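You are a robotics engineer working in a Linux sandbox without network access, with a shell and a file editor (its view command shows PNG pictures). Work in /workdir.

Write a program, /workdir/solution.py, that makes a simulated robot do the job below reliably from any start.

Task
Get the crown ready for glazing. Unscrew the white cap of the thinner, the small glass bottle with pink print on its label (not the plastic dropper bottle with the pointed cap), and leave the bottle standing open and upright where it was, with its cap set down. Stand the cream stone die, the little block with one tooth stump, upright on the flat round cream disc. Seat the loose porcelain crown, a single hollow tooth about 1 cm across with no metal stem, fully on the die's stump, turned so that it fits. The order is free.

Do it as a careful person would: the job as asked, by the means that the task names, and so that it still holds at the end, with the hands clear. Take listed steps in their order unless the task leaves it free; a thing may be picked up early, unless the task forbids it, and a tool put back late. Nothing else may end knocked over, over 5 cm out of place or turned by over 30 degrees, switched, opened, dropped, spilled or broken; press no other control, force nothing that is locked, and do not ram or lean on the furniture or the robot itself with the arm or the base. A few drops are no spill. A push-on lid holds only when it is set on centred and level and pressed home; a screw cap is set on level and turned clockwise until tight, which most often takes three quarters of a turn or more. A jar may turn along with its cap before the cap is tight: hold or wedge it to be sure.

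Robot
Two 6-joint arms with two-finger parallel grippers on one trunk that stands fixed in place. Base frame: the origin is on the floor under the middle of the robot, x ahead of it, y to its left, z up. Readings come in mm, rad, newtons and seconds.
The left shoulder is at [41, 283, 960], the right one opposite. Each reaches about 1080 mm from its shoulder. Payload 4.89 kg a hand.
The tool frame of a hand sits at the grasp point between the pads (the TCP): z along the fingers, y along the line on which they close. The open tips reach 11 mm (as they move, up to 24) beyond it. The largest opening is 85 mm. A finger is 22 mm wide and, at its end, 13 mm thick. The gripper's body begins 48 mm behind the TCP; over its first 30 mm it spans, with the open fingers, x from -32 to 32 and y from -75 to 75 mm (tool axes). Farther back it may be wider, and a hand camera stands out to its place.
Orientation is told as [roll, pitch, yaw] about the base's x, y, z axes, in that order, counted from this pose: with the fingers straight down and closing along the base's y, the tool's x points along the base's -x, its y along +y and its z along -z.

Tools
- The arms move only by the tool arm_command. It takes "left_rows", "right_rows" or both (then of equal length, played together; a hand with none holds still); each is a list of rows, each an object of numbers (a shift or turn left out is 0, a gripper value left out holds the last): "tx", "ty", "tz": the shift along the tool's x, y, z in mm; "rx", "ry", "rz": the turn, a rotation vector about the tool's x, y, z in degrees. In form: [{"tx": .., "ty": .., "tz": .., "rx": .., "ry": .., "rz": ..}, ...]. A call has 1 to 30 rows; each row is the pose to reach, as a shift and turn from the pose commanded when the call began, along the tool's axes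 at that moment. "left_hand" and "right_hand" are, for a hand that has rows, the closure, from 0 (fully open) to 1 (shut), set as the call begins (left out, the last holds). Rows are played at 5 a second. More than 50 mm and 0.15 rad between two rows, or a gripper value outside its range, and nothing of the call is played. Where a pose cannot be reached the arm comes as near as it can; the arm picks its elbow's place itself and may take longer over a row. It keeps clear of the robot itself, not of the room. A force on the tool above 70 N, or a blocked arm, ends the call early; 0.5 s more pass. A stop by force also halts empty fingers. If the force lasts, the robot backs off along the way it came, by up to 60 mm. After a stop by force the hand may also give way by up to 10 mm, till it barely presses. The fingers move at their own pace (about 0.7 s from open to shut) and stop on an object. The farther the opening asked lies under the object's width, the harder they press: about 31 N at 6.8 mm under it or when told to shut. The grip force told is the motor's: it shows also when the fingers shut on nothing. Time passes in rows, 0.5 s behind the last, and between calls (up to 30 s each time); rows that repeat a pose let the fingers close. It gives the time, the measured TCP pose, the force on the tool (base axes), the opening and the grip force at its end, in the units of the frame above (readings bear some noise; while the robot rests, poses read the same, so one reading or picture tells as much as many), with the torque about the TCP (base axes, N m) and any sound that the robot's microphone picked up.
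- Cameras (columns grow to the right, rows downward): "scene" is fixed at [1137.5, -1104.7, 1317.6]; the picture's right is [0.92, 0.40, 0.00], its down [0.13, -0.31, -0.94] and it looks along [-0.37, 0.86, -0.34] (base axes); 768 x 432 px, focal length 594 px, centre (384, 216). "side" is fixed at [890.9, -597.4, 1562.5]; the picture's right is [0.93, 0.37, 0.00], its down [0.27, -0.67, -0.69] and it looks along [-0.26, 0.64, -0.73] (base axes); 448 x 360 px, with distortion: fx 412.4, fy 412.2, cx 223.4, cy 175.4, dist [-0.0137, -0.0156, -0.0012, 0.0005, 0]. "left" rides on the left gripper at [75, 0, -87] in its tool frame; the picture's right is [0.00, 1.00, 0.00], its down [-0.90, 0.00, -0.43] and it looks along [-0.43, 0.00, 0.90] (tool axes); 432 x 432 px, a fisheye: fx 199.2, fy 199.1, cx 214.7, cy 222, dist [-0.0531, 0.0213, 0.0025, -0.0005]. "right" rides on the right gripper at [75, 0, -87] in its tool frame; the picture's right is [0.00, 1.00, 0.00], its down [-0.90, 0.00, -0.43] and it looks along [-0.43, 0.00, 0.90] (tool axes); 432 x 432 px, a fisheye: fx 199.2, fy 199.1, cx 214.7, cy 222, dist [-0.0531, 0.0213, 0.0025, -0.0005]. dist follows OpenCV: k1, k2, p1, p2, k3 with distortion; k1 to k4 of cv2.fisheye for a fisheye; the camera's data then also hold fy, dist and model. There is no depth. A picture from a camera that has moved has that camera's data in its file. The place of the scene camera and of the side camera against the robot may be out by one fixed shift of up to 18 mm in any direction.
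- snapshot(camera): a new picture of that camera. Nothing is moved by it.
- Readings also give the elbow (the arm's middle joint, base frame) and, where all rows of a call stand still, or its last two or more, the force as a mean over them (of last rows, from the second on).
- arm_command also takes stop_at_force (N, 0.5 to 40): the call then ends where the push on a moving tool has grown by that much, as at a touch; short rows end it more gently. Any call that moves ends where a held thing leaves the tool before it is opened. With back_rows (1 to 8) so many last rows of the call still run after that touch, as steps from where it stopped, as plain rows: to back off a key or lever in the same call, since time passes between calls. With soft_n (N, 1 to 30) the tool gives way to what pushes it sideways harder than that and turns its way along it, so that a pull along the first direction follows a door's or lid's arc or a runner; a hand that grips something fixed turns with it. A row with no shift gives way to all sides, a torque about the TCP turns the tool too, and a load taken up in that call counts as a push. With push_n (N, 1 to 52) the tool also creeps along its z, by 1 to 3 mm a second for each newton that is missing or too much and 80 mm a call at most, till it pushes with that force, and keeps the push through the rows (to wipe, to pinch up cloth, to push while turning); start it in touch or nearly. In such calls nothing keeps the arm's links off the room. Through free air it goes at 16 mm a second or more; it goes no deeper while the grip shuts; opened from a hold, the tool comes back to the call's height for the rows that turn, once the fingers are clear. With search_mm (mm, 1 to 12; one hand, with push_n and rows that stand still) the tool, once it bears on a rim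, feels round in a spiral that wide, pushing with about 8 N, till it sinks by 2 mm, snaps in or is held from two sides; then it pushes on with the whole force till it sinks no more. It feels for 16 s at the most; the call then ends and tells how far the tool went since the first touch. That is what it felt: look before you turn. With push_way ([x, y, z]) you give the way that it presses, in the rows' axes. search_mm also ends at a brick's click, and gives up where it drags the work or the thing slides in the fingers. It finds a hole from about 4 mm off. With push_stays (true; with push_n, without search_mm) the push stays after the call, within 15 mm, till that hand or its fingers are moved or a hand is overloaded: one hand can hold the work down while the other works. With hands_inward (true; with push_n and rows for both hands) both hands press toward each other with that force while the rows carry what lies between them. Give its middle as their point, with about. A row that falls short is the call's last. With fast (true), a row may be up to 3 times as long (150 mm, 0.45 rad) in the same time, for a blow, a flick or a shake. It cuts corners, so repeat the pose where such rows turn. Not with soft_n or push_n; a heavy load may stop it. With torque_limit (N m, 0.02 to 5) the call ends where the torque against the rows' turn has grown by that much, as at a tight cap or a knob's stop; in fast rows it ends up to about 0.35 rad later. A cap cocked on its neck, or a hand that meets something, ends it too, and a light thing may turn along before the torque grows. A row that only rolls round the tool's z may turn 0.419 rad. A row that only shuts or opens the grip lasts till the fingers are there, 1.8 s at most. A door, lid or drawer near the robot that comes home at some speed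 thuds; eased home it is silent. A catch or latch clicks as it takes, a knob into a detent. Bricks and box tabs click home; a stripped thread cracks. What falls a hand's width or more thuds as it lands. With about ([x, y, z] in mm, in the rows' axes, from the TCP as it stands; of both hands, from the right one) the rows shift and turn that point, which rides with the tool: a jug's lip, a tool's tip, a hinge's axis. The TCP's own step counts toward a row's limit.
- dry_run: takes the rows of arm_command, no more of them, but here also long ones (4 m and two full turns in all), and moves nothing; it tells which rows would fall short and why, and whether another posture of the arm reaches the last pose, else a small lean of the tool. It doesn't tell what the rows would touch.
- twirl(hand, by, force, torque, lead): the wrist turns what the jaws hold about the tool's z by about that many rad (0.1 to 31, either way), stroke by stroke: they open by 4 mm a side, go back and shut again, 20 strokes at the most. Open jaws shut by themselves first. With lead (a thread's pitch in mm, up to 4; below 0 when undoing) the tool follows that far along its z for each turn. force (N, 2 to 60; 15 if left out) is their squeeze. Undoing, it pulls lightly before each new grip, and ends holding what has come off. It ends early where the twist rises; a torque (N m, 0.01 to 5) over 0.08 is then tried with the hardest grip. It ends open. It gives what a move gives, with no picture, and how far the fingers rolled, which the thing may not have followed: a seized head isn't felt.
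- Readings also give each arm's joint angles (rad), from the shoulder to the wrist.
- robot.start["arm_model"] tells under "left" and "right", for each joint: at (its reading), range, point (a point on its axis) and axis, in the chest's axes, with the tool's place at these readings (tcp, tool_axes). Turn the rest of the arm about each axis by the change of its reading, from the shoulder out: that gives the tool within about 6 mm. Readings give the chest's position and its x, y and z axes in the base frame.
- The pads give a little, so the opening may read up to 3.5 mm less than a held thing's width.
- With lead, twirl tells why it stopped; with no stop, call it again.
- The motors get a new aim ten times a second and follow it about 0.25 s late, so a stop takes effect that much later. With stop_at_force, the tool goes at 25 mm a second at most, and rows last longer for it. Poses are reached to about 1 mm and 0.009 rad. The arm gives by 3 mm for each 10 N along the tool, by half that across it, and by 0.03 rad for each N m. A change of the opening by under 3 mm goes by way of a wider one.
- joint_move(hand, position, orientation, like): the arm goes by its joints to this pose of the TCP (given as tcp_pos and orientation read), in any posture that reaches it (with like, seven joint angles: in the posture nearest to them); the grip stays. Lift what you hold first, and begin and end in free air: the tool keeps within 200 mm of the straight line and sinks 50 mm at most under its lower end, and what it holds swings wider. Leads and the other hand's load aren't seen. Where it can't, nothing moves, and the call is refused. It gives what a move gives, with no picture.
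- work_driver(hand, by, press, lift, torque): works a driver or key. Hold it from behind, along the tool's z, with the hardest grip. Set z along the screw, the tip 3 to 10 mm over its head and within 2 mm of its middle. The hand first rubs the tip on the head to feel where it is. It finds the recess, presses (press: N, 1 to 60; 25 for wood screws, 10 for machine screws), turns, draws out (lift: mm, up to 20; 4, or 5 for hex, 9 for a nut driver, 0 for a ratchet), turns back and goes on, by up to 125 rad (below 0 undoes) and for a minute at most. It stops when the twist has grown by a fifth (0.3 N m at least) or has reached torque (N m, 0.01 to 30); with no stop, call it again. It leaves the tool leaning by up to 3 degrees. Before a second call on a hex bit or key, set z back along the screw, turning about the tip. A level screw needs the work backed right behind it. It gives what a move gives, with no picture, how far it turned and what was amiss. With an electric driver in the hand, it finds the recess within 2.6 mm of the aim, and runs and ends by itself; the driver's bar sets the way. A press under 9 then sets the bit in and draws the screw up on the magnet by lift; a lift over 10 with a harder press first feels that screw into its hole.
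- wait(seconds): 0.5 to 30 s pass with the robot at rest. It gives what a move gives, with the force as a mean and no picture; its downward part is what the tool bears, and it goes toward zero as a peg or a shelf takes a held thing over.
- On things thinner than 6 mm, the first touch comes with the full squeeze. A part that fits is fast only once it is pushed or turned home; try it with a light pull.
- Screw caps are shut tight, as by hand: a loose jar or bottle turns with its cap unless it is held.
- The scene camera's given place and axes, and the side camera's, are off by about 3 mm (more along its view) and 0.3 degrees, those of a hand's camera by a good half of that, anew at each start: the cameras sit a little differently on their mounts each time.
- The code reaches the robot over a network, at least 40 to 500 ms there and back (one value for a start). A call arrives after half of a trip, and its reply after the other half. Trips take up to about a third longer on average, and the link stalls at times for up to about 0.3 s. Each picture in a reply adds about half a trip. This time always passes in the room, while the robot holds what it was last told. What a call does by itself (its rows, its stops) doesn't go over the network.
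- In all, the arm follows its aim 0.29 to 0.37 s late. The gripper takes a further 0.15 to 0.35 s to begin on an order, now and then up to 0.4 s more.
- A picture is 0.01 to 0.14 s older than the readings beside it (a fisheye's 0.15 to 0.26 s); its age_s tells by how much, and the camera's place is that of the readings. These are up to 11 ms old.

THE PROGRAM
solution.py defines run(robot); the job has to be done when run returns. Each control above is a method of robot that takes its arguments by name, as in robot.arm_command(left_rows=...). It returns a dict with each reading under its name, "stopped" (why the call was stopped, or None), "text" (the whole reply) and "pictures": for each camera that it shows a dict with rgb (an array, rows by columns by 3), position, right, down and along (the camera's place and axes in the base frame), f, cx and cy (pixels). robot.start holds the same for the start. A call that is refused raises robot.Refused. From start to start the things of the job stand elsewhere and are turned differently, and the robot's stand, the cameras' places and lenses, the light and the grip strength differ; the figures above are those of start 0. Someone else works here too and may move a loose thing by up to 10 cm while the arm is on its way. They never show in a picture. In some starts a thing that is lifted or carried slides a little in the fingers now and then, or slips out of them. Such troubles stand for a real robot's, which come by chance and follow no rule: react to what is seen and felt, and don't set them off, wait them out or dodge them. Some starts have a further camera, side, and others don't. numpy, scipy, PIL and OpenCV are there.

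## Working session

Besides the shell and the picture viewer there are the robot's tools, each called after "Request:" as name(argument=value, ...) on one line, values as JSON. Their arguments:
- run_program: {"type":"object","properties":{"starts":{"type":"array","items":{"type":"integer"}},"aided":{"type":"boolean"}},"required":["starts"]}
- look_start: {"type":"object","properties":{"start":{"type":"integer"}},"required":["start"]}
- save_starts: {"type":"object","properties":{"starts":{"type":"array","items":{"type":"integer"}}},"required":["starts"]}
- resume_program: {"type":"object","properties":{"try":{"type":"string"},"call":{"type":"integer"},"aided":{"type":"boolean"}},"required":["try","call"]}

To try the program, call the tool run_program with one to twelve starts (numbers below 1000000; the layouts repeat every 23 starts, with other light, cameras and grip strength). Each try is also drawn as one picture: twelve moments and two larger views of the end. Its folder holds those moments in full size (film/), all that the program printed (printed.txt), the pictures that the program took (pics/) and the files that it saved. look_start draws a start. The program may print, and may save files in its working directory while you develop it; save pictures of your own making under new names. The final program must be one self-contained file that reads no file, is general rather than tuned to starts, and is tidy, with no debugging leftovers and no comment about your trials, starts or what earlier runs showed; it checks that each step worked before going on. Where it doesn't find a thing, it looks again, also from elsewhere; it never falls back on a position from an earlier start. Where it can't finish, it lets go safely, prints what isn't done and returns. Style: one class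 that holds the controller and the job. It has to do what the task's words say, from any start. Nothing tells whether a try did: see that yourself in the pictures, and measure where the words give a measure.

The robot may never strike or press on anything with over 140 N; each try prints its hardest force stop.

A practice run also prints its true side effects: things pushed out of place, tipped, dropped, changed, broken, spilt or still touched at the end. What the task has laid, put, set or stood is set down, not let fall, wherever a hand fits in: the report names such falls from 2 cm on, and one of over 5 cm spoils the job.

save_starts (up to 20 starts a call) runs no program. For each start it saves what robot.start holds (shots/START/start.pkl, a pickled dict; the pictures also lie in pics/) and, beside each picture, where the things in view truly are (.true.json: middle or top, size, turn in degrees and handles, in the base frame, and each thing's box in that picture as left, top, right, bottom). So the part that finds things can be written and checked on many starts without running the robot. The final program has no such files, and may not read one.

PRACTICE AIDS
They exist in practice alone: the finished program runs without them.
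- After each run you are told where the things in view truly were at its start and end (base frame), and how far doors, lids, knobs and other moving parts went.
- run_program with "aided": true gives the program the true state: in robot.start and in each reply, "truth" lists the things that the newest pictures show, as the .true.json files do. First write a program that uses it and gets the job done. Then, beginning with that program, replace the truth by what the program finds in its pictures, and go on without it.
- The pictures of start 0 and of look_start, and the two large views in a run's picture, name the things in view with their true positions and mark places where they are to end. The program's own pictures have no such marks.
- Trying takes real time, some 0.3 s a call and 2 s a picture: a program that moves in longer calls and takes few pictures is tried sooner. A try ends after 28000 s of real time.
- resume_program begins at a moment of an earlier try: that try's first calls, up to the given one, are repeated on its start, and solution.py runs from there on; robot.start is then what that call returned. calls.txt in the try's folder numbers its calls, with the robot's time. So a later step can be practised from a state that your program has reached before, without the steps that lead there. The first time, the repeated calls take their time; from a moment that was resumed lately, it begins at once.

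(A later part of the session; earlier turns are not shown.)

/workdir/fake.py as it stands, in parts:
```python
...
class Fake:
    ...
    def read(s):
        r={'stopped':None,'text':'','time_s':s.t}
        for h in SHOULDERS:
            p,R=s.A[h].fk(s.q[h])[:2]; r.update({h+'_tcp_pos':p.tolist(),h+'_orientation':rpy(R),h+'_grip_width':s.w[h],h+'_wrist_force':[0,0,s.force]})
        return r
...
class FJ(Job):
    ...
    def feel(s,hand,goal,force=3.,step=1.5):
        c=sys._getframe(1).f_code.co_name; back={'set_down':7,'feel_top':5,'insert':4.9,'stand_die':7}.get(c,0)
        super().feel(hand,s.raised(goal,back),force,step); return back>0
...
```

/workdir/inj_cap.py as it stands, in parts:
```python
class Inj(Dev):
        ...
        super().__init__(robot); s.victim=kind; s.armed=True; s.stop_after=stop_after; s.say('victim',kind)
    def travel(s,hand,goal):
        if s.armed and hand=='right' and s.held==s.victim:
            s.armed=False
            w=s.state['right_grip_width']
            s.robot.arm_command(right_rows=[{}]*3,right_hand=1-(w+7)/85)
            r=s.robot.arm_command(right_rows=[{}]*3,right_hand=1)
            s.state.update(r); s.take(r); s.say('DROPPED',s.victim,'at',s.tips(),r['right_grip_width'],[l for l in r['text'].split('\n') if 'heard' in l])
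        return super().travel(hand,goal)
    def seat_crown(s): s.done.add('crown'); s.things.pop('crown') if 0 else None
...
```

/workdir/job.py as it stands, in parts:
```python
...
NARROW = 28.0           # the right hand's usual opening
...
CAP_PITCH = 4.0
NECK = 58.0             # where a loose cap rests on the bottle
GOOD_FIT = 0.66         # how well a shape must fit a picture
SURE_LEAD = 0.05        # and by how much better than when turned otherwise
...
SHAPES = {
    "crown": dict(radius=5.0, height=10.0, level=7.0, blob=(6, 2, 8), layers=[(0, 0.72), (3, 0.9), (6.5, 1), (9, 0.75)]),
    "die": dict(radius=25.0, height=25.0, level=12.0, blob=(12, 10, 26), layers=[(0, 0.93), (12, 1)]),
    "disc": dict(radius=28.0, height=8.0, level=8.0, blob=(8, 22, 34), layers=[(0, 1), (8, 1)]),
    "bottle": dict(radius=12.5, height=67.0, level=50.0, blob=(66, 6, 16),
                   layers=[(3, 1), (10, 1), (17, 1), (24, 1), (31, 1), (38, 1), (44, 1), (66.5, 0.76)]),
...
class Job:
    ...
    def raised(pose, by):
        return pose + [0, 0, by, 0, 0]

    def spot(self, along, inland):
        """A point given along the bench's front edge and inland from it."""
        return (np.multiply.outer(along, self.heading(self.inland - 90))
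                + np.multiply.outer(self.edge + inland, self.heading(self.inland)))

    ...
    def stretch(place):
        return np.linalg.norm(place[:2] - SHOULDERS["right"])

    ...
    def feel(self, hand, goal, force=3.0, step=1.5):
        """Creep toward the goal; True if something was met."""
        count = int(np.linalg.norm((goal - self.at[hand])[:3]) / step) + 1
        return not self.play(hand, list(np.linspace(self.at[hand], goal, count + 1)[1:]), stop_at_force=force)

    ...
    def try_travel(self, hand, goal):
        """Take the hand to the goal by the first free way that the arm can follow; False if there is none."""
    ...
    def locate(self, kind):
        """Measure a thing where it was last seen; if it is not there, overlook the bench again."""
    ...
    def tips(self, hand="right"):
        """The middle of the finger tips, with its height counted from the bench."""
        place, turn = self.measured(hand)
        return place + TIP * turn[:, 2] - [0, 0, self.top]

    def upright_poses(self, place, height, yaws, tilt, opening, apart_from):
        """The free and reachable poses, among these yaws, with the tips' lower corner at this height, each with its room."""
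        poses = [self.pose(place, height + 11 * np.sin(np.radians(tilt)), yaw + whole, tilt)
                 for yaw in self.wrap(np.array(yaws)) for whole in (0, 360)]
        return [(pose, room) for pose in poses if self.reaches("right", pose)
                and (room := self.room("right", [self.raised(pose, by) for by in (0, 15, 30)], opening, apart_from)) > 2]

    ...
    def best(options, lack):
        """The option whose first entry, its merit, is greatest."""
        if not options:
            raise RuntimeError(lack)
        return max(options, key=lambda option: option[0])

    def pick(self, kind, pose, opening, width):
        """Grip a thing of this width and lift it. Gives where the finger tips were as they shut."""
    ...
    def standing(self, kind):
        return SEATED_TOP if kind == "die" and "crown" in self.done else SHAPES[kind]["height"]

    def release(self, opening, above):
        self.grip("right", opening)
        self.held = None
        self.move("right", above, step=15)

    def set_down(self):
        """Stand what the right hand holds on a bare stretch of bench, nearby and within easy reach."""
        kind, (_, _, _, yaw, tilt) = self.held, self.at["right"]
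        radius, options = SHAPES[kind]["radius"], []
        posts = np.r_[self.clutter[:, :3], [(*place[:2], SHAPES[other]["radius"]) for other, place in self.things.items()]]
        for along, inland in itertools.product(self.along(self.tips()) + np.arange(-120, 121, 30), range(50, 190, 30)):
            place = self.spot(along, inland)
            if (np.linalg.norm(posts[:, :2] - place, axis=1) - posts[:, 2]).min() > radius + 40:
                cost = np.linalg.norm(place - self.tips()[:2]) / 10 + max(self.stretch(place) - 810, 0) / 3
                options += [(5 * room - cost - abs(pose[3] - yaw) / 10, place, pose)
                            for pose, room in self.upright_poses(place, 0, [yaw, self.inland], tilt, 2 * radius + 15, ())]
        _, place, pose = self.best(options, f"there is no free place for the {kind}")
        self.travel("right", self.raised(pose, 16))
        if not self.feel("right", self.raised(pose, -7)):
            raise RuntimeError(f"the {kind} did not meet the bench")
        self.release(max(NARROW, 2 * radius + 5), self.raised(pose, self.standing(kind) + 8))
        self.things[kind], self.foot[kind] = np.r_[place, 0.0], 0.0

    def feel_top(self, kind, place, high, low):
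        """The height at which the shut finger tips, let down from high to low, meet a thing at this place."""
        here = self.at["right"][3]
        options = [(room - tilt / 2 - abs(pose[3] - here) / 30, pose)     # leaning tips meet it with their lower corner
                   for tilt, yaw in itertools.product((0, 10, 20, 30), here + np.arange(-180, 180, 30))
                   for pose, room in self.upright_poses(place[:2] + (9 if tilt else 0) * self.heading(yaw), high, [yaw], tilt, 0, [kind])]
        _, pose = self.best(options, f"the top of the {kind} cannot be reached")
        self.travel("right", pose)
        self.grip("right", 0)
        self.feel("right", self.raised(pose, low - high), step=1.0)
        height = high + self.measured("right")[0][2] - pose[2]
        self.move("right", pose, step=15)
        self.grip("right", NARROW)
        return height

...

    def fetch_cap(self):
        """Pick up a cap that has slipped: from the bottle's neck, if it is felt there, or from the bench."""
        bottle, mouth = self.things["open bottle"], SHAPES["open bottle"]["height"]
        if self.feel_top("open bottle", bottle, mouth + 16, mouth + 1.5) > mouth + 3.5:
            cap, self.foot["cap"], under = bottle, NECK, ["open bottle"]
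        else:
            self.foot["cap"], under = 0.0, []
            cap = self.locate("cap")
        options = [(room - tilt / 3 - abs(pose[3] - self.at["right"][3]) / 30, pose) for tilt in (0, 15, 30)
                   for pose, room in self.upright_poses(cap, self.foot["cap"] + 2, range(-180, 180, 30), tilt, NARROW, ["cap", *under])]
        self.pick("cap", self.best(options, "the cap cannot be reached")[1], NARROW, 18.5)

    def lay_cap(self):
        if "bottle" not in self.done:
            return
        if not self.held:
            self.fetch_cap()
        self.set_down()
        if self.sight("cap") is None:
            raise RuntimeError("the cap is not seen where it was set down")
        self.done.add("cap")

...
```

View /workdir/runs/027_start110/film.png

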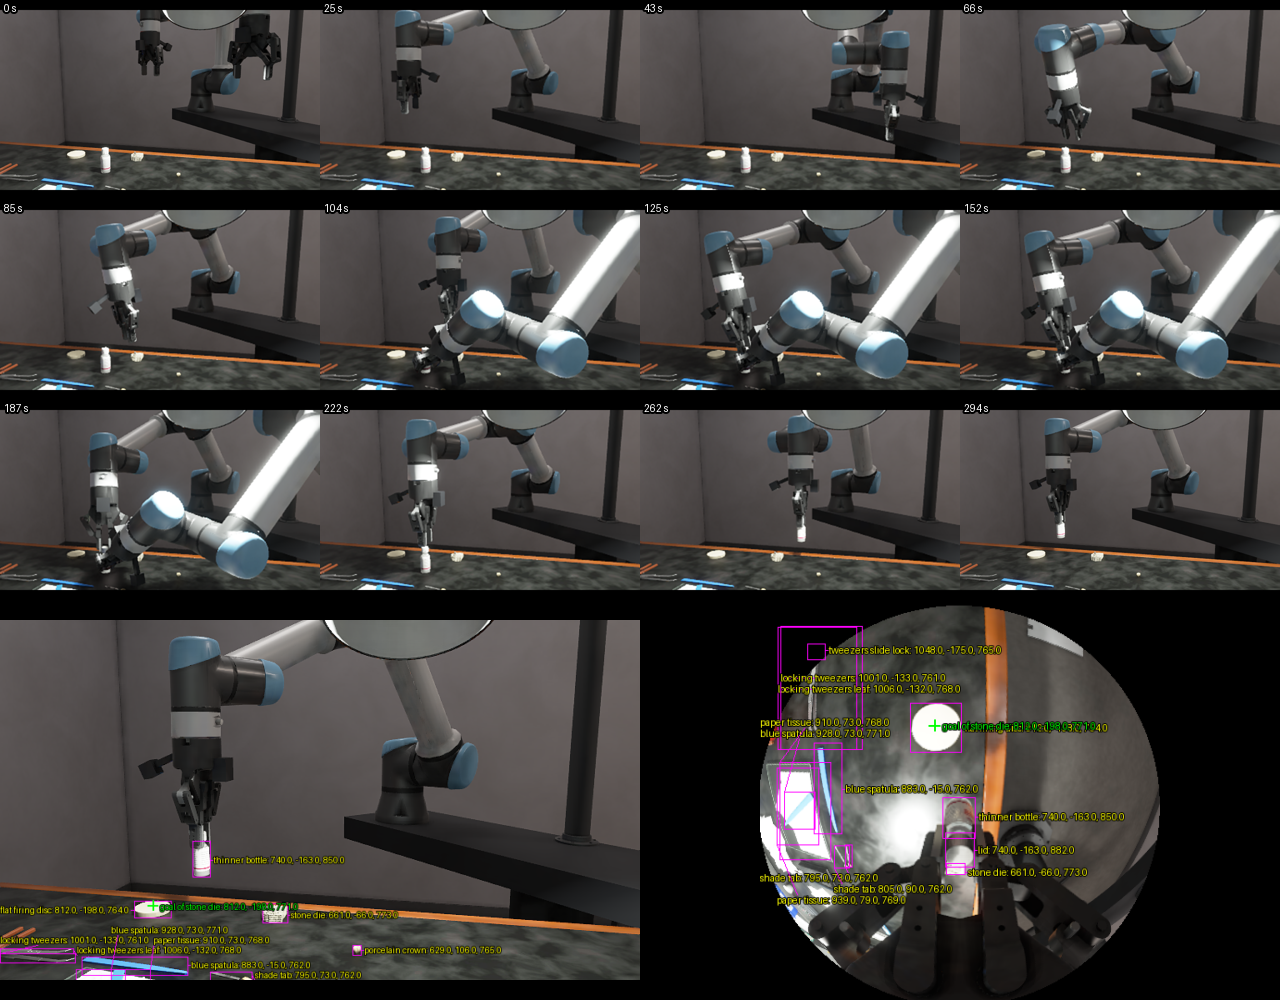

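```bash
cd /workdir; python - <<'EOF'
s=open('job.py').read()
def rep(a,b,n=1):
    global s
    assert s.count(a)==n,(a,s.count(a))
    s=s.replace(a,b)
rep('''NECK = 58.0             # where a loose cap rests on the bottle
''','')
a=s.index('    def fetch_cap(self):'); b=s.index('    def lay_cap(self):')
s=s[:a]+'''    def fetch_cap(self):
        """Pick up a cap that has slipped. If it is felt on the bottle's neck, both hands must open the bottle anew."""
        mouth = SHAPES["open bottle"]["height"]
        if self.feel_top("open bottle", self.things["open bottle"], mouth + 16, mouth + 1.5) > mouth + 3.5:
            self.things["bottle"] = self.things.pop("open bottle")
            self.done.remove("bottle")
            raise RuntimeError("the cap has fallen back on the bottle")
        cap = self.locate("cap")
        options = [(room - tilt / 3, pose) for tilt in (0, 15, 30)
                   for pose, room in self.upright_poses(cap, 2, range(-180, 180, 30), tilt, NARROW, ["cap"])]
        self.pick("cap", self.best(options, "the cap cannot be reached")[1], NARROW, 18.5)

'''+s[b:]
a=s.index('    def set_down(self):'); b=s.index('    def feel_top(')
s=s[:a]+'''    def set_down(self):
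        """Stand what the right hand holds on a bare stretch of bench nearby; failing that, right below it."""
        kind, (_, _, _, yaw, tilt) = self.held, self.at["right"]
        radius, options = SHAPES[kind]["radius"], []
        posts = np.r_[self.clutter[:, :3], [(*place[:2], SHAPES[other]["radius"]) for other, place in self.things.items()]]
        for along, inland in itertools.product(self.along(self.tips()) + np.arange(-120, 121, 30), range(50, 190, 30)):
            place = self.spot(along, inland)
            if (np.linalg.norm(posts[:, :2] - place, axis=1) - posts[:, 2]).min() > radius + 40:
                cost = np.linalg.norm(place - self.tips()[:2]) / 10 + max(self.stretch(place) - 810, 0) / 3
                options += [(cost - 5 * room + abs(pose[3] - yaw) / 10, pose)
                            for pose, room in self.upright_poses(place, 0, [yaw, self.inland], tilt, 2 * radius + 15, ())]
        options.sort(key=lambda option: option[0])
        any(self.try_travel("right", self.raised(pose, 16)) for _, pose in options[:8])
        if not self.feel("right", self.raised(self.at["right"], -self.tips()[2] - 5)):
            raise RuntimeError(f"the {kind} did not meet the bench")
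        self.things[kind], self.foot[kind] = np.r_[self.tips()[:2], 0.0], 0.0
        self.release(max(NARROW, 2 * radius + 5), self.raised(self.at["right"], self.standing(kind) + 8))

'''+s[b:]
open('job.py','w').write(s)
EOF
python - <<'EOF'
s=open('/workdir/job.py').read()
a='''        any(self.try_travel("right", self.raised(pose, 16)) for _, pose in options[:8])
'''
b='''        for _, pose in options[:8]:
            if self.try_travel("right", self.raised(pose, 16)):
                break
'''
s=s.replace(a,b); open('/workdir/job.py','w').write(s)
EOF
sed -i "s/'set_down':7/'set_down':5/" fake.py; python -u fake.py 2 8 22 | cut -c1-330;  cat job.py dev.py inj_cap.py > solution.py; python -c "import solution"
```

```text
2  {'crown': [45.0, 0.0], 'die': [-4.0, 0.0], 'cap': (18, 45, 90, -100)} lamp {'left': (69, 'open_thinner', [763.0, 161.0, 852.0]), 'right': (21, 'stand_die', [678.0, 184.0, 816.0])} arms (54, 'open_thinner') t 226 calls 147 pics 25 cpu 13
8  {'crown': [45.0, 0.0], 'die': [-35.0, 0.0], 'cap': (12, 75, 110, -70)} lamp {'left': (70, 'open_thinner', [710.0, 102.0, 855.0]), 'right': (34, 'seat_crown', [736.0, 71.0, 806.0])} arms (47, 'open_thinner') t 227 calls 147 pics 25 cpu 12
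22  {'crown': [135.0, 0.0], 'die': [-46.0, 0.0], 'cap': (12, 35, 100, -110)} lamp {'left': (76, 'open_thinner', [734.0, 197.0, 853.0]), 'right': (29, 'stand_die', [634.0, 214.0, 814.0])} arms (47, 'open_thinner') t 250 calls 150 pics 25 cpu 14
```

Request:
run_program(starts=[107,112,110], aided=true)

```text
start 107: the program ran to its end; ended at 219 s after 116 calls; force stops 0; side effects: none; picture: runs/028_start107/film.png
truly, at the start (base frame, mm): thinner bottle middle [813.0, -64.0, 792.0], turned -45.0 degrees; stone die middle [703.0, -48.0, 773.0], turned -31.0 degrees; flat firing disc middle [867.0, -270.0, 764.0], turned -47.0 degrees; lamp head middle [660.0, 151.0, 1257.0], turned to -0.0 degrees (shut 0.0, open 35.0); glaze syringe middle [638.0, 233.0, 767.0], turned 137.0 degrees; syringe cap middle [601.0, 268.0, 767.0], turned 137.0 degrees; ceramic-tipped tweezers leaf middle [652.0, 246.0, 767.0], turned to 4.5 degrees (shut 0.0, open 4.0); porcelain crown middle [665.0, 71.0, 765.0], turned -45.0 degrees; ceramic-tipped tweezers middle [658.0, 245.0, 761.0], turned -45.0 degrees; syringe plunger middle [695.0, 179.0, 767.0], slid to -0.0 (shut 0.0, open 45.0); lid middle [813.0, -64.0, 820.0], turned -45.0 degrees; shade tab middle [599.0, 346.0, 767.0], turned 5.0 degrees; shade tab middle [749.0, 116.0, 762.0], turned 46.0 degrees; shade tab middle [608.0, 348.0, 767.0], turned 5.0 degrees; lower lamp arm middle [530.0, 513.0, 1046.0], turned to -0.0 degrees (shut 0.0, open 25.0); shade guide middle [671.0, 332.0, 766.0], turned 5.0 degrees
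truly, at the end (base frame, mm): thinner bottle middle [813.0, -64.0, 792.0], turned -45.0 degrees; stone die middle [754.0, 8.0, 773.0], turned -38.0 degrees; flat firing disc middle [867.0, -270.0, 764.0], turned -47.0 degrees; lid middle [782.0, -137.0, 767.0], turned 15.0 degrees; porcelain crown middle [665.0, 71.0, 765.0], turned -45.0 degrees; lower lamp arm middle [530.0, 513.0, 1046.0], turned to -0.0 degrees (shut 0.0, open 25.0); shade tab middle [830.0, 38.0, 762.0], turned 33.0 degrees; shade tab middle [840.0, 55.0, 762.0], turned 55.0 degrees; blue spatula middle [918.0, -51.0, 762.0], turned 132.0 degrees; shade tab middle [749.0, 116.0, 762.0], turned 46.0 degrees; paper tissue middle [945.0, 38.0, 768.0]; blue spatula middle [964.0, 37.0, 771.0], turned 71.0 degrees; lamp swivel middle [553.0, 519.0, 813.0], turned to -0.0 degrees (shut 0.0, open 100.0); syringe plunger middle [695.0, 179.0, 767.0], slid to -0.0 (shut 0.0, open 45.0); paper tissue middle [974.0, 44.0, 769.0]; glass slab middle [969.0, 52.0, 763.0], turned -52.0 degrees
truly, parts that move: lamp head turns from 0 (shut) to 35 (open) degrees: -0 at the start, -0 to -0 on the way, -0 at the end; ceramic-tipped tweezers leaf turns from 0 (shut) to 4 (open) degrees: 4.5 at the start, 4.5 to 4.5 on the way, 4.5 at the end; syringe plunger slides from 0 (shut) to 45 (open) mm: -0 at the start, -0 to -0 on the way, -0 at the end; lower lamp arm turns from 0 (shut) to 25 (open) degrees: -0 at the start, -0 to -0 on the way, -0 at the end; lamp swivel turns from 0 (shut) to 100 (open) degrees: -0 at the start, -0 to -0 on the way, -0 at the end; powder jar lid turns from 0 (shut) to 170 (open) degrees: 128 at the start, 128 to 128 on the way, 128 at the end; locking tweezers leaf turns from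 0 (shut) to 4 (open) degrees: 4.5 at the start, 4.5 to 4.5 on the way, 4.5 at the end; tweezers slide lock slides from 0 (shut) to 80 (open) mm: 0 at the start, 0 to 0 on the way, 0 at the end

start 112: the program ran to its end; ended at 259 s after 150 calls; force stops 0; side effects: none; picture: runs/028_start112/film.png
truly, at the start (base frame, mm): thinner bottle middle [884.0, 7.0, 792.0], turned -45.0 degrees; stone die middle [643.0, 121.0, 773.0], turned -49.0 degrees; flat firing disc middle [759.0, -11.0, 764.0], turned 93.0 degrees; lamp head middle [730.0, 221.0, 1257.0], turned to -0.0 degrees (shut 0.0, open 35.0); lamp button middle [747.0, 182.0, 1302.0], slid to -0.0 (shut 0.0, open 3.0); upper lamp arm middle [655.0, 439.0, 1281.0], turned to -0.0 degrees (shut 0.0, open 45.0); lower lamp arm middle [601.0, 584.0, 1046.0], turned to -0.0 degrees (shut 0.0, open 25.0); glaze syringe middle [709.0, 303.0, 767.0], turned 137.0 degrees; ceramic-tipped tweezers leaf middle [723.0, 316.0, 767.0], turned to 4.5 degrees (shut 0.0, open 4.0); porcelain crown middle [735.0, 141.0, 765.0], turned -45.0 degrees; ceramic-tipped tweezers middle [729.0, 316.0, 761.0], turned -45.0 degrees; syringe plunger middle [766.0, 249.0, 767.0], slid to -0.0 (shut 0.0, open 45.0); shade guide middle [742.0, 402.0, 766.0], turned 5.0 degrees; shade tab middle [819.0, 187.0, 762.0], turned 46.0 degrees; thin glaze brush middle [827.0, 283.0, 762.0], turned -47.0 degrees
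truly, at the end (base frame, mm): thinner bottle middle [885.0, 6.0, 792.0], turned -38.0 degrees; stone die middle [643.0, 121.0, 773.0], turned -49.0 degrees; flat firing disc middle [759.0, -11.0, 764.0], turned 93.0 degrees; lid middle [831.0, -91.0, 767.0], turned -33.0 degrees; porcelain crown middle [735.0, 141.0, 765.0], turned -45.0 degrees; shade tab middle [901.0, 109.0, 762.0], turned 33.0 degrees; shade tab middle [911.0, 126.0, 762.0], turned 55.0 degrees; blue spatula middle [989.0, 20.0, 762.0], turned 132.0 degrees; shade tab middle [819.0, 187.0, 762.0], turned 46.0 degrees; paper tissue middle [1016.0, 109.0, 768.0]; blue spatula middle [1035.0, 108.0, 771.0], turned 71.0 degrees; syringe plunger middle [766.0, 249.0, 767.0], slid to -0.0 (shut 0.0, open 45.0); paper tissue middle [1045.0, 115.0, 769.0]; lower lamp arm middle [601.0, 584.0, 1046.0], turned to -0.0 degrees (shut 0.0, open 25.0); glass slab middle [1039.0, 123.0, 763.0], turned -52.0 degrees; stain brush middle [923.0, 255.0, 783.0], turned 31.0 degrees
truly, parts that move: lamp head turns from 0 (shut) to 35 (open) degrees: -0 at the start, -0 to -0 on the way, -0 at the end; lamp button slides from 0 (shut) to 3 (open) mm: -0 at the start, -0 to -0 on the way, -0 at the end; upper lamp arm turns from 0 (shut) to 45 (open) degrees: -0 at the start, -0 to -0 on the way, -0 at the end; lower lamp arm turns from 0 (shut) to 25 (open) degrees: -0 at the start, -0 to -0 on the way, -0 at the end; ceramic-tipped tweezers leaf turns from 0 (shut) to 4 (open) degrees: 4.5 at the start, 4.5 to 4.5 on the way, 4.5 at the end; syringe plunger slides from 0 (shut) to 45 (open) mm: -0 at the start, -0 to -0 on the way, -0 at the end; lamp swivel turns from 0 (shut) to 100 (open) degrees: -0 at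 the start, -0 to -0 on the way, -0 at the end; locking tweezers leaf turns from 0 (shut) to 4 (open) degrees: 4.5 at the start, 4.5 to 4.5 on the way, 4.5 at the end

start 110: the program ran to its end; ended at 221 s after 114 calls; force stops 0; side effects: none; picture: runs/028_start110/film.png
truly, at the start (base frame, mm): thinner bottle middle [778.0, -28.0, 792.0], turned -45.0 degrees; stone die middle [661.0, -66.0, 773.0], turned -127.0 degrees; flat firing disc middle [812.0, -198.0, 764.0], turned -80.0 degrees; lamp head middle [624.0, 186.0, 1257.0], turned to -0.0 degrees (shut 0.0, open 35.0); syringe cap middle [566.0, 303.0, 767.0], turned 137.0 degrees; glaze syringe middle [603.0, 268.0, 767.0], turned 137.0 degrees; porcelain crown middle [629.0, 106.0, 765.0], turned -45.0 degrees; ceramic-tipped tweezers leaf middle [617.0, 281.0, 767.0], turned to 4.5 degrees (shut 0.0, open 4.0); ceramic-tipped tweezers middle [623.0, 280.0, 761.0], turned -45.0 degrees; syringe plunger middle [660.0, 214.0, 767.0], slid to -0.0 (shut 0.0, open 45.0); shade tab middle [713.0, 152.0, 762.0], turned 46.0 degrees; shade guide middle [636.0, 367.0, 766.0], turned 5.0 degrees; lower lamp arm middle [495.0, 548.0, 1046.0], turned to -0.0 degrees (shut 0.0, open 25.0); lid middle [778.0, -28.0, 820.0], turned -45.0 degrees; thin glaze brush middle [721.0, 247.0, 762.0], turned -47.0 degrees; mixing paper middle [767.0, 297.0, 780.0]
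truly, at the end (base frame, mm): thinner bottle middle [778.0, -29.0, 792.0], turned -45.0 degrees; stone die middle [661.0, -66.0, 773.0], turned -127.0 degrees; flat firing disc middle [812.0, -198.0, 764.0], turned -80.0 degrees; lid middle [723.0, 2.0, 767.0], turned 14.0 degrees; porcelain crown middle [629.0, 106.0, 765.0], turned -45.0 degrees; lower lamp arm middle [495.0, 548.0, 1046.0], turned to -0.0 degrees (shut 0.0, open 25.0); shade tab middle [795.0, 73.0, 762.0], turned 33.0 degrees; shade tab middle [805.0, 90.0, 762.0], turned 55.0 degrees; blue spatula middle [883.0, -15.0, 762.0], turned 132.0 degrees; shade tab middle [713.0, 152.0, 762.0], turned 46.0 degrees; paper tissue middle [910.0, 73.0, 768.0]; lamp swivel middle [518.0, 555.0, 813.0], turned to -0.0 degrees (shut 0.0, open 100.0); blue spatula middle [928.0, 73.0, 771.0], turned 71.0 degrees; syringe plunger middle [660.0, 214.0, 767.0], slid to -0.0 (shut 0.0, open 45.0); paper tissue middle [939.0, 79.0, 769.0]; glass slab middle [933.0, 88.0, 763.0], turned -52.0 degrees
truly, parts that move: lamp head turns from 0 (shut) to 35 (open) degrees: -0 at the start, -0 to -0 on the way, -0 at the end; ceramic-tipped tweezers leaf turns from 0 (shut) to 4 (open) degrees: 4.5 at the start, 4.5 to 4.5 on the way, 4.5 at the end; syringe plunger slides from 0 (shut) to 45 (open) mm: -0 at the start, -0 to -0 on the way, -0 at the end; lower lamp arm turns from 0 (shut) to 25 (open) degrees: -0 at the start, -0 to -0 on the way, -0 at the end; lamp swivel turns from 0 (shut) to 100 (open) degrees: -0 at the start, -0 to -0 on the way, -0 at the end; locking tweezers leaf turns from 0 (shut) to 4 (open) degrees: 4.5 at the start, 4.5 to 4.5 on the way, 4.5 at the end; powder jar lid turns from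 0 (shut) to 170 (open) degrees: 128 at the start, 128 to 128 on the way, 128 at the end; tweezers slide lock slides from 0 (shut) to 80 (open) mm: 0 at the start, 0 to 0 on the way, 0 at the end
```

```bash
cd /workdir; sed -i 's/def travel(s,hand,goal)/def try_travel(s,hand,goal)/; s/return super().travel(hand,goal)/return super().try_travel(hand,goal)/' inj_cap.py inj.py; cat job.py dev.py inj_cap.py > solution.py; python -c "import solution"; grep -n "moved\|grip" runs/028_start112/dev.txt | cut -c1-150
```

```text
15:88   moved thinner bottle [884.0, 7.0, 792.0] -> [887.0, 8.0, 792.0] -43.0 1 held None tips [775.2 -59.9 103.9]
16:88 grip left 24.7 [882.1  18.9 788.1 -80.   50. ]
18:97 grip right 18.6 [881.1   0.1 839.3  65.   18. ]
19:107 grip right 18.4 [881.1   0.1 839.5  65.   18. ]
20:116 grip right 18.5 [881.1   0.1 839.7  65.   18. ]
21:126 grip right 18.6 [881.1   0.1 839.8  65.   18. ]
22:135 grip right 18.5 [881.1   0.1 840.   65.   18. ]
23:144 grip right 18.4 [881.1   0.1 840.2  65.   18. ]
24:154 grip right 18.2 [881.1   0.1 840.3  65.   18. ]
25:163 grip right 18.5 [881.1   0.1 840.5  65.   18. ]
26:172 grip right 18.4 [881.1   0.1 840.7  65.   18. ]
27:182 grip right 18.3 [881.1   0.1 840.8  65.   18. ]
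28:192 grip right 18.3 [881.1   0.1 841.   65.   18. ]
29:201 grip right 18.6 [881.1   0.1 841.2  65.   18. ]
30:211 grip right 18.6 [881.1   0.1 841.3  65.   18. ]
31:220 grip right 18.4 [881.1   0.1 841.5  65.   18. ]
32:230 grip right 18.6 [881.1   0.1 841.7  65.   18. ]
35:247   moved lid [884.0, 6.0, 849.0] -> [828.0, -92.0, 786.0] -32.0 1 held cap tips [828.1 -92.1  21.8]
36:250   moved lid [828.0, -92.0, 786.0] -> [831.0, -90.0, 769.0] -32.0 1 held cap tips [830.6 -90.9   3.8]
```

Request:
run_program(starts=[107,112,110], aided=true)

```text
start 107: the program ran to its end; ended at 437 s after 256 calls; force stops 0; side effects: none; picture: runs/029_start107/film.png
truly, at the start (base frame, mm): thinner bottle middle [813.0, -64.0, 792.0], turned -45.0 degrees; stone die middle [703.0, -48.0, 773.0], turned -31.0 degrees; flat firing disc middle [867.0, -270.0, 764.0], turned -47.0 degrees; lamp head middle [660.0, 151.0, 1257.0], turned to -0.0 degrees (shut 0.0, open 35.0); glaze syringe middle [638.0, 233.0, 767.0], turned 137.0 degrees; syringe cap middle [601.0, 268.0, 767.0], turned 137.0 degrees; ceramic-tipped tweezers leaf middle [652.0, 246.0, 767.0], turned to 4.5 degrees (shut 0.0, open 4.0); porcelain crown middle [665.0, 71.0, 765.0], turned -45.0 degrees; ceramic-tipped tweezers middle [658.0, 245.0, 761.0], turned -45.0 degrees; syringe plunger middle [695.0, 179.0, 767.0], slid to -0.0 (shut 0.0, open 45.0); lid middle [813.0, -64.0, 820.0], turned -45.0 degrees; shade tab middle [599.0, 346.0, 767.0], turned 5.0 degrees; shade tab middle [749.0, 116.0, 762.0], turned 46.0 degrees; shade tab middle [608.0, 348.0, 767.0], turned 5.0 degrees; lower lamp arm middle [530.0, 513.0, 1046.0], turned to -0.0 degrees (shut 0.0, open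 25.0); shade guide middle [671.0, 332.0, 766.0], turned 5.0 degrees
truly, at the end (base frame, mm): thinner bottle middle [812.0, -63.0, 792.0], turned -44.0 degrees; stone die middle [703.0, -48.0, 773.0], turned -31.0 degrees; flat firing disc middle [867.0, -270.0, 764.0], turned -47.0 degrees; lid middle [747.0, -94.0, 769.0], turned 170.0 degrees; shade tab middle [830.0, 38.0, 762.0], turned 33.0 degrees; blue spatula middle [918.0, -51.0, 762.0], turned 132.0 degrees; shade tab middle [840.0, 55.0, 762.0], turned 55.0 degrees; paper tissue middle [945.0, 38.0, 768.0]; blue spatula middle [964.0, 37.0, 771.0], turned 71.0 degrees; paper tissue middle [974.0, 44.0, 769.0]; porcelain crown middle [665.0, 71.0, 765.0], turned -45.0 degrees; glass slab middle [969.0, 52.0, 763.0], turned -52.0 degrees; shade tab middle [749.0, 116.0, 762.0], turned 46.0 degrees; lower lamp arm middle [530.0, 513.0, 1046.0], turned to -0.0 degrees (shut 0.0, open 25.0); stain brush middle [852.0, 185.0, 783.0], turned 31.0 degrees; locking tweezers leaf middle [1041.0, -167.0, 768.0], turned to 4.5 degrees (shut 0.0, open 4.0)
truly, parts that move: lamp head turns from 0 (shut) to 35 (open) degrees: -0 at the start, -0 to -0 on the way, -0 at the end; ceramic-tipped tweezers leaf turns from 0 (shut) to 4 (open) degrees: 4.5 at the start, 4.5 to 4.5 on the way, 4.5 at the end; syringe plunger slides from 0 (shut) to 45 (open) mm: -0 at the start, -0 to -0 on the way, -0 at the end; lower lamp arm turns from 0 (shut) to 25 (open) degrees: -0 at the start, -0 to -0 on the way, -0 at the end; lamp swivel turns from 0 (shut) to 100 (open) degrees: -0 at the start, -0 to -0 on the way, -0 at the end; powder jar lid turns from 0 (shut) to 170 (open) degrees: 128 at the start, 128 to 128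 on the way, 128 at the end; locking tweezers leaf turns from 0 (shut) to 4 (open) degrees: 4.5 at the start, 4.5 to 4.5 on the way, 4.5 at the end; tweezers slide lock slides from 0 (shut) to 80 (open) mm: 0 at the start, 0 to 0 on the way, 0 at the end
lay_cap: the cap has slipped from the fingers
lay_cap: the cap has fallen back on the bottle
open_thinner: the cap was not where the fingers shut
open_thinner: the cap was not where the fingers shut
open_thinner: the cap was not where the fingers shut
Not done: the thinner is not open
Not done: its cap is not set down
Not done: the open bottle is not seen standing where it was

start 112: the program ran to its end; ended at 343 s after 202 calls; force stops 0; side effects: none; picture: runs/029_start112/film.png
truly, at the start (base frame, mm): thinner bottle middle [884.0, 7.0, 792.0], turned -45.0 degrees; stone die middle [643.0, 121.0, 773.0], turned -49.0 degrees; flat firing disc middle [759.0, -11.0, 764.0], turned 93.0 degrees; lamp head middle [730.0, 221.0, 1257.0], turned to -0.0 degrees (shut 0.0, open 35.0); lamp button middle [747.0, 182.0, 1302.0], slid to -0.0 (shut 0.0, open 3.0); upper lamp arm middle [655.0, 439.0, 1281.0], turned to -0.0 degrees (shut 0.0, open 45.0); lower lamp arm middle [601.0, 584.0, 1046.0], turned to -0.0 degrees (shut 0.0, open 25.0); glaze syringe middle [709.0, 303.0, 767.0], turned 137.0 degrees; ceramic-tipped tweezers leaf middle [723.0, 316.0, 767.0], turned to 4.5 degrees (shut 0.0, open 4.0); porcelain crown middle [735.0, 141.0, 765.0], turned -45.0 degrees; ceramic-tipped tweezers middle [729.0, 316.0, 761.0], turned -45.0 degrees; syringe plunger middle [766.0, 249.0, 767.0], slid to -0.0 (shut 0.0, open 45.0); shade guide middle [742.0, 402.0, 766.0], turned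 5.0 degrees; shade tab middle [819.0, 187.0, 762.0], turned 46.0 degrees; thin glaze brush middle [827.0, 283.0, 762.0], turned -47.0 degrees
truly, at the end (base frame, mm): thinner bottle middle [885.0, 9.0, 792.0], turned -30.0 degrees; stone die middle [643.0, 121.0, 773.0], turned -49.0 degrees; flat firing disc middle [759.0, -11.0, 764.0], turned 93.0 degrees; lid middle [831.0, -89.0, 767.0], turned -15.0 degrees; porcelain crown middle [735.0, 141.0, 765.0], turned -45.0 degrees; shade tab middle [901.0, 109.0, 762.0], turned 33.0 degrees; shade tab middle [911.0, 126.0, 762.0], turned 55.0 degrees; blue spatula middle [989.0, 20.0, 762.0], turned 132.0 degrees; shade tab middle [819.0, 187.0, 762.0], turned 46.0 degrees; paper tissue middle [1016.0, 109.0, 768.0]; blue spatula middle [1035.0, 108.0, 771.0], turned 71.0 degrees; syringe plunger middle [766.0, 249.0, 767.0], slid to -0.0 (shut 0.0, open 45.0); lower lamp arm middle [601.0, 584.0, 1046.0], turned to -0.0 degrees (shut 0.0, open 25.0); paper tissue middle [1045.0, 115.0, 769.0]; glass slab middle [1039.0, 123.0, 763.0], turned -52.0 degrees; stain brush middle [923.0, 255.0, 783.0], turned 31.0 degrees
truly, parts that move: lamp head turns from 0 (shut) to 35 (open) degrees: -0 at the start, -0 to -0 on the way, -0 at the end; lamp button slides from 0 (shut) to 3 (open) mm: -0 at the start, -0 to -0 on the way, -0 at the end; upper lamp arm turns from 0 (shut) to 45 (open) degrees: -0 at the start, -0 to -0 on the way, -0 at the end; lower lamp arm turns from 0 (shut) to 25 (open) degrees: -0 at the start, -0 to -0 on the way, -0 at the end; ceramic-tipped tweezers leaf turns from 0 (shut) to 4 (open) degrees: 4.5 at the start, 4.5 to 4.5 on the way, 4.5 at the end; syringe plunger slides from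 0 (shut) to 45 (open) mm: -0 at the start, -0 to -0 on the way, -0 at the end; lamp swivel turns from 0 (shut) to 100 (open) degrees: -0 at the start, -0 to -0 on the way, -0 at the end; locking tweezers leaf turns from 0 (shut) to 4 (open) degrees: 4.5 at the start, 4.5 to 4.5 on the way, 4.5 at the end
lay_cap: the cap has slipped from the fingers
lay_cap: the cap has fallen back on the bottle

start 110: the program ran to its end; ended at 313 s after 167 calls; force stops 0; side effects: none; picture: runs/029_start110/film.png
truly, at the start (base frame, mm): thinner bottle middle [778.0, -28.0, 792.0], turned -45.0 degrees; stone die middle [661.0, -66.0, 773.0], turned -127.0 degrees; flat firing disc middle [812.0, -198.0, 764.0], turned -80.0 degrees; lamp head middle [624.0, 186.0, 1257.0], turned to -0.0 degrees (shut 0.0, open 35.0); syringe cap middle [566.0, 303.0, 767.0], turned 137.0 degrees; glaze syringe middle [603.0, 268.0, 767.0], turned 137.0 degrees; porcelain crown middle [629.0, 106.0, 765.0], turned -45.0 degrees; ceramic-tipped tweezers leaf middle [617.0, 281.0, 767.0], turned to 4.5 degrees (shut 0.0, open 4.0); ceramic-tipped tweezers middle [623.0, 280.0, 761.0], turned -45.0 degrees; syringe plunger middle [660.0, 214.0, 767.0], slid to -0.0 (shut 0.0, open 45.0); shade tab middle [713.0, 152.0, 762.0], turned 46.0 degrees; shade guide middle [636.0, 367.0, 766.0], turned 5.0 degrees; lower lamp arm middle [495.0, 548.0, 1046.0], turned to -0.0 degrees (shut 0.0, open 25.0); lid middle [778.0, -28.0, 820.0], turned -45.0 degrees; thin glaze brush middle [721.0, 247.0, 762.0], turned -47.0 degrees; mixing paper middle [767.0, 297.0, 780.0]
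truly, at the end (base frame, mm): thinner bottle middle [778.0, -29.0, 792.0], turned -34.0 degrees; stone die middle [661.0, -66.0, 773.0], turned -127.0 degrees; flat firing disc middle [812.0, -198.0, 764.0], turned -80.0 degrees; lid middle [723.0, 4.0, 767.0], turned 32.0 degrees; porcelain crown middle [629.0, 106.0, 765.0], turned -45.0 degrees; lower lamp arm middle [495.0, 548.0, 1046.0], turned to -0.0 degrees (shut 0.0, open 25.0); shade tab middle [795.0, 73.0, 762.0], turned 33.0 degrees; shade tab middle [805.0, 90.0, 762.0], turned 55.0 degrees; blue spatula middle [883.0, -15.0, 762.0], turned 132.0 degrees; shade tab middle [713.0, 152.0, 762.0], turned 46.0 degrees; paper tissue middle [910.0, 73.0, 768.0]; lamp swivel middle [518.0, 555.0, 813.0], turned to -0.0 degrees (shut 0.0, open 100.0); blue spatula middle [928.0, 73.0, 771.0], turned 71.0 degrees; syringe plunger middle [660.0, 214.0, 767.0], slid to -0.0 (shut 0.0, open 45.0); paper tissue middle [939.0, 79.0, 769.0]; glass slab middle [933.0, 88.0, 763.0], turned -52.0 degrees
truly, parts that move: lamp head turns from 0 (shut) to 35 (open) degrees: -0 at the start, -0 to -0 on the way, -0 at the end; ceramic-tipped tweezers leaf turns from 0 (shut) to 4 (open) degrees: 4.5 at the start, 4.5 to 4.5 on the way, 4.5 at the end; syringe plunger slides from 0 (shut) to 45 (open) mm: -0 at the start, -0 to -0 on the way, -0 at the end; lower lamp arm turns from 0 (shut) to 25 (open) degrees: -0 at the start, -0 to -0 on the way, -0 at the end; lamp swivel turns from 0 (shut) to 100 (open) degrees: -0 at the start, -0 to -0 on the way, -0 at the end; locking tweezers leaf turns from 0 (shut) to 4 (open) degrees: 4.5 at the start, 4.5 to 4.5 on the way, 4.5 at the end; powder jar lid turns from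 0 (shut) to 170 (open) degrees: 128 at the start, 128 to 128 on the way, 128 at the end; tweezers slide lock slides from 0 (shut) to 80 (open) mm: 0 at the start, 0 to 0 on the way, 0 at the end
lay_cap: the cap has slipped from the fingers
lay_cap: the cap has fallen back on the bottle
```

```bash
cd /workdir; cp job.py job_v3.py; for d in runs/022_start*; do echo -n "$(basename $d | cut -c10-):$(awk '/== open_thinner/{f=1} f' $d/dev.txt | grep -c 'grip right') "; done; echo; awk 'length>120{print FILENAME":"FNR": "length}' job.py | wc -l; awk 'length>120{print FNR": "$0}' job.py; python -m pyflakes job.py 2>&1 | head; for w in $(grep -oE "def [a-z_]+" job.py | cut -c5-) $(grep -oE "^[A-Z_]+" job.py); do c=$(grep -cw $w job.py); [ $c -lt 2 ] && echo unused $w; done
```

```text
104:6 105:6 106:6 107:6 108:9 109:6 110:6 111:6 112:15 113:8 114:11 117:11 
30
43:     "crown": dict(radius=5.0, height=10.0, level=7.0, blob=(6, 2, 8), layers=[(0, 0.72), (3, 0.9), (6.5, 1), (9, 0.75)]),
123:             (0, 0, -80, 36), (80, 0, -99, 19), (50, 0, -110, 18), (-43, 0, -106, 24), (0, 0, -140, 48), (0, 0, -200, 48)])
142:             ring = self.heading(np.arange(0, 720, 45)) * (SHAPES[self.held]["radius"] - 3) * np.repeat([[1], [0.4]], 8, axis=0)
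149:             posts = posts[((posts[:, :2] > centres[:, :2].min(0) - 90) & (posts[:, :2] < centres[:, :2].max(0) + 90)).all(1)]
162:             np.hypot(self.along(wrist) - self.along(place), max(self.depth(wrist) - self.depth(place), 0)) < lanes.get(kind, 0)
209:             rows.append(dict(zip(("tx", "ty", "tz", "rx", "ry", "rz"), np.r_[(pose[:3] - place) @ turn, last].tolist())))
340:         return cv2.inRange(cv2.cvtColor(cv2.GaussianBlur(rgb, (3, 3), 0), cv2.COLOR_RGB2HSV), (5, 110, 60), (19, 255, 255))
357:             borders.append((picture["position"], here, normal / (np.linalg.norm(normal, axis=1, keepdims=True) + 1e-12)))
365:                 votes = np.prod([np.convolve(np.histogram(eye[:2] @ inland + slope * (eye[2] - top), bins)[0], [1, 1, 1], "same")
375:             return np.stack([np.interp(np.linspace(0, run[-1], 72, endpoint=False), run, side) for side in loop.T], axis=1)
433:             probes = [centres[:, None] + normals[:, None] * (steps + side * (1.5 + groove[:, None]))[..., None] for side in (-1, 0, 1)]
481:         grid = self.spot(*np.meshgrid(np.arange(min(stations) - 150, max(stations) + 150, cell), np.arange(-30, 330, cell)))
520:             fits = sorted(((picture, *self.match(picture, kind, guess, 9)) for picture in near), key=lambda fit: -fit[2])[:2]
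553:             poses.append(np.r_[self.spot(along - side * CAMERA[0], inland), self.top + height, self.inland + 90 * side, 0])
580:         kinds = [kind for kind in ("die", "disc", "cap" if "bottle" in self.done else "bottle", "crown") if kind not in self.done]
594:         styles = {"crown": [(32, 13)], "die": [(26, 8)], "bottle": [(20, 25)]}.get(kind, [])     # tilt, slant of the view
605:                 back = (pose[2] + eye[2] - self.top - self.foot[kind] - SHAPES[kind]["level"]) * np.tan(np.radians(slant))
620:             poses.append(max(options, key=lambda option: min(abs(option[0][3] - pose[3]) for pose in poses) - 40 * option[1])[0])
706:         """The free and reachable poses, among these yaws, with the tips' lower corner at this height, each with its room."""
710:                 and (room := self.room("right", [self.raised(pose, by) for by in (0, 15, 30)], opening, apart_from)) > 2]
748:         posts = np.r_[self.clutter[:, :3], [(*place[:2], SHAPES[other]["radius"]) for other, place in self.things.items()]]
754:                             for pose, room in self.upright_poses(place, 0, [yaw, self.inland], tilt, 2 * radius + 15, ())]
769:                    for pose, room in self.upright_poses(place[:2] + (9 if tilt else 0) * self.heading(yaw), high, [yaw], tilt, 0, [kind])]
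795:             self.move("right", self.raised(self.at["right"], 25 if self.left_way else CRUISE - TIP - self.tips()[2]), step=15)
834:                 for pose, room in self.upright_poses(die[:2] + self.turned(middle, die[2]), DIE_GRIP, [die[2] + turn + flip],
849:         _, seat = self.best([(room, seat) for seat, room in self.seating_poses(turn, pose[4])], "the stump cannot be reached")
863:         nudges = [(0, 0), (1.8, 0), (-1.8, 0), (0, 1.6), (0, -1.6), (3.6, 0), (-3.6, 0), (1.8, 1.6), (-1.8, -1.6), (1.8, -1.6),
889:         options = [(room - abs(goal[3] - self.at["right"][3]) / 40, goal) for goal, room in self.die_poses(middle, pose[4], width + 18)]
908:             self.things["disc"][:2] + self.turned(middle, yaw), SHAPES["disc"]["height"] + DIE_GRIP, [yaw], tilt, opening,
917:             yaws = [yaw for yaw in range(side + 145, side + 216, 5) if self.reaches("right", self.pose(place, 75, yaw, tilt))]
python3.13: No module named pyflakes
unused __init__
unused L
```

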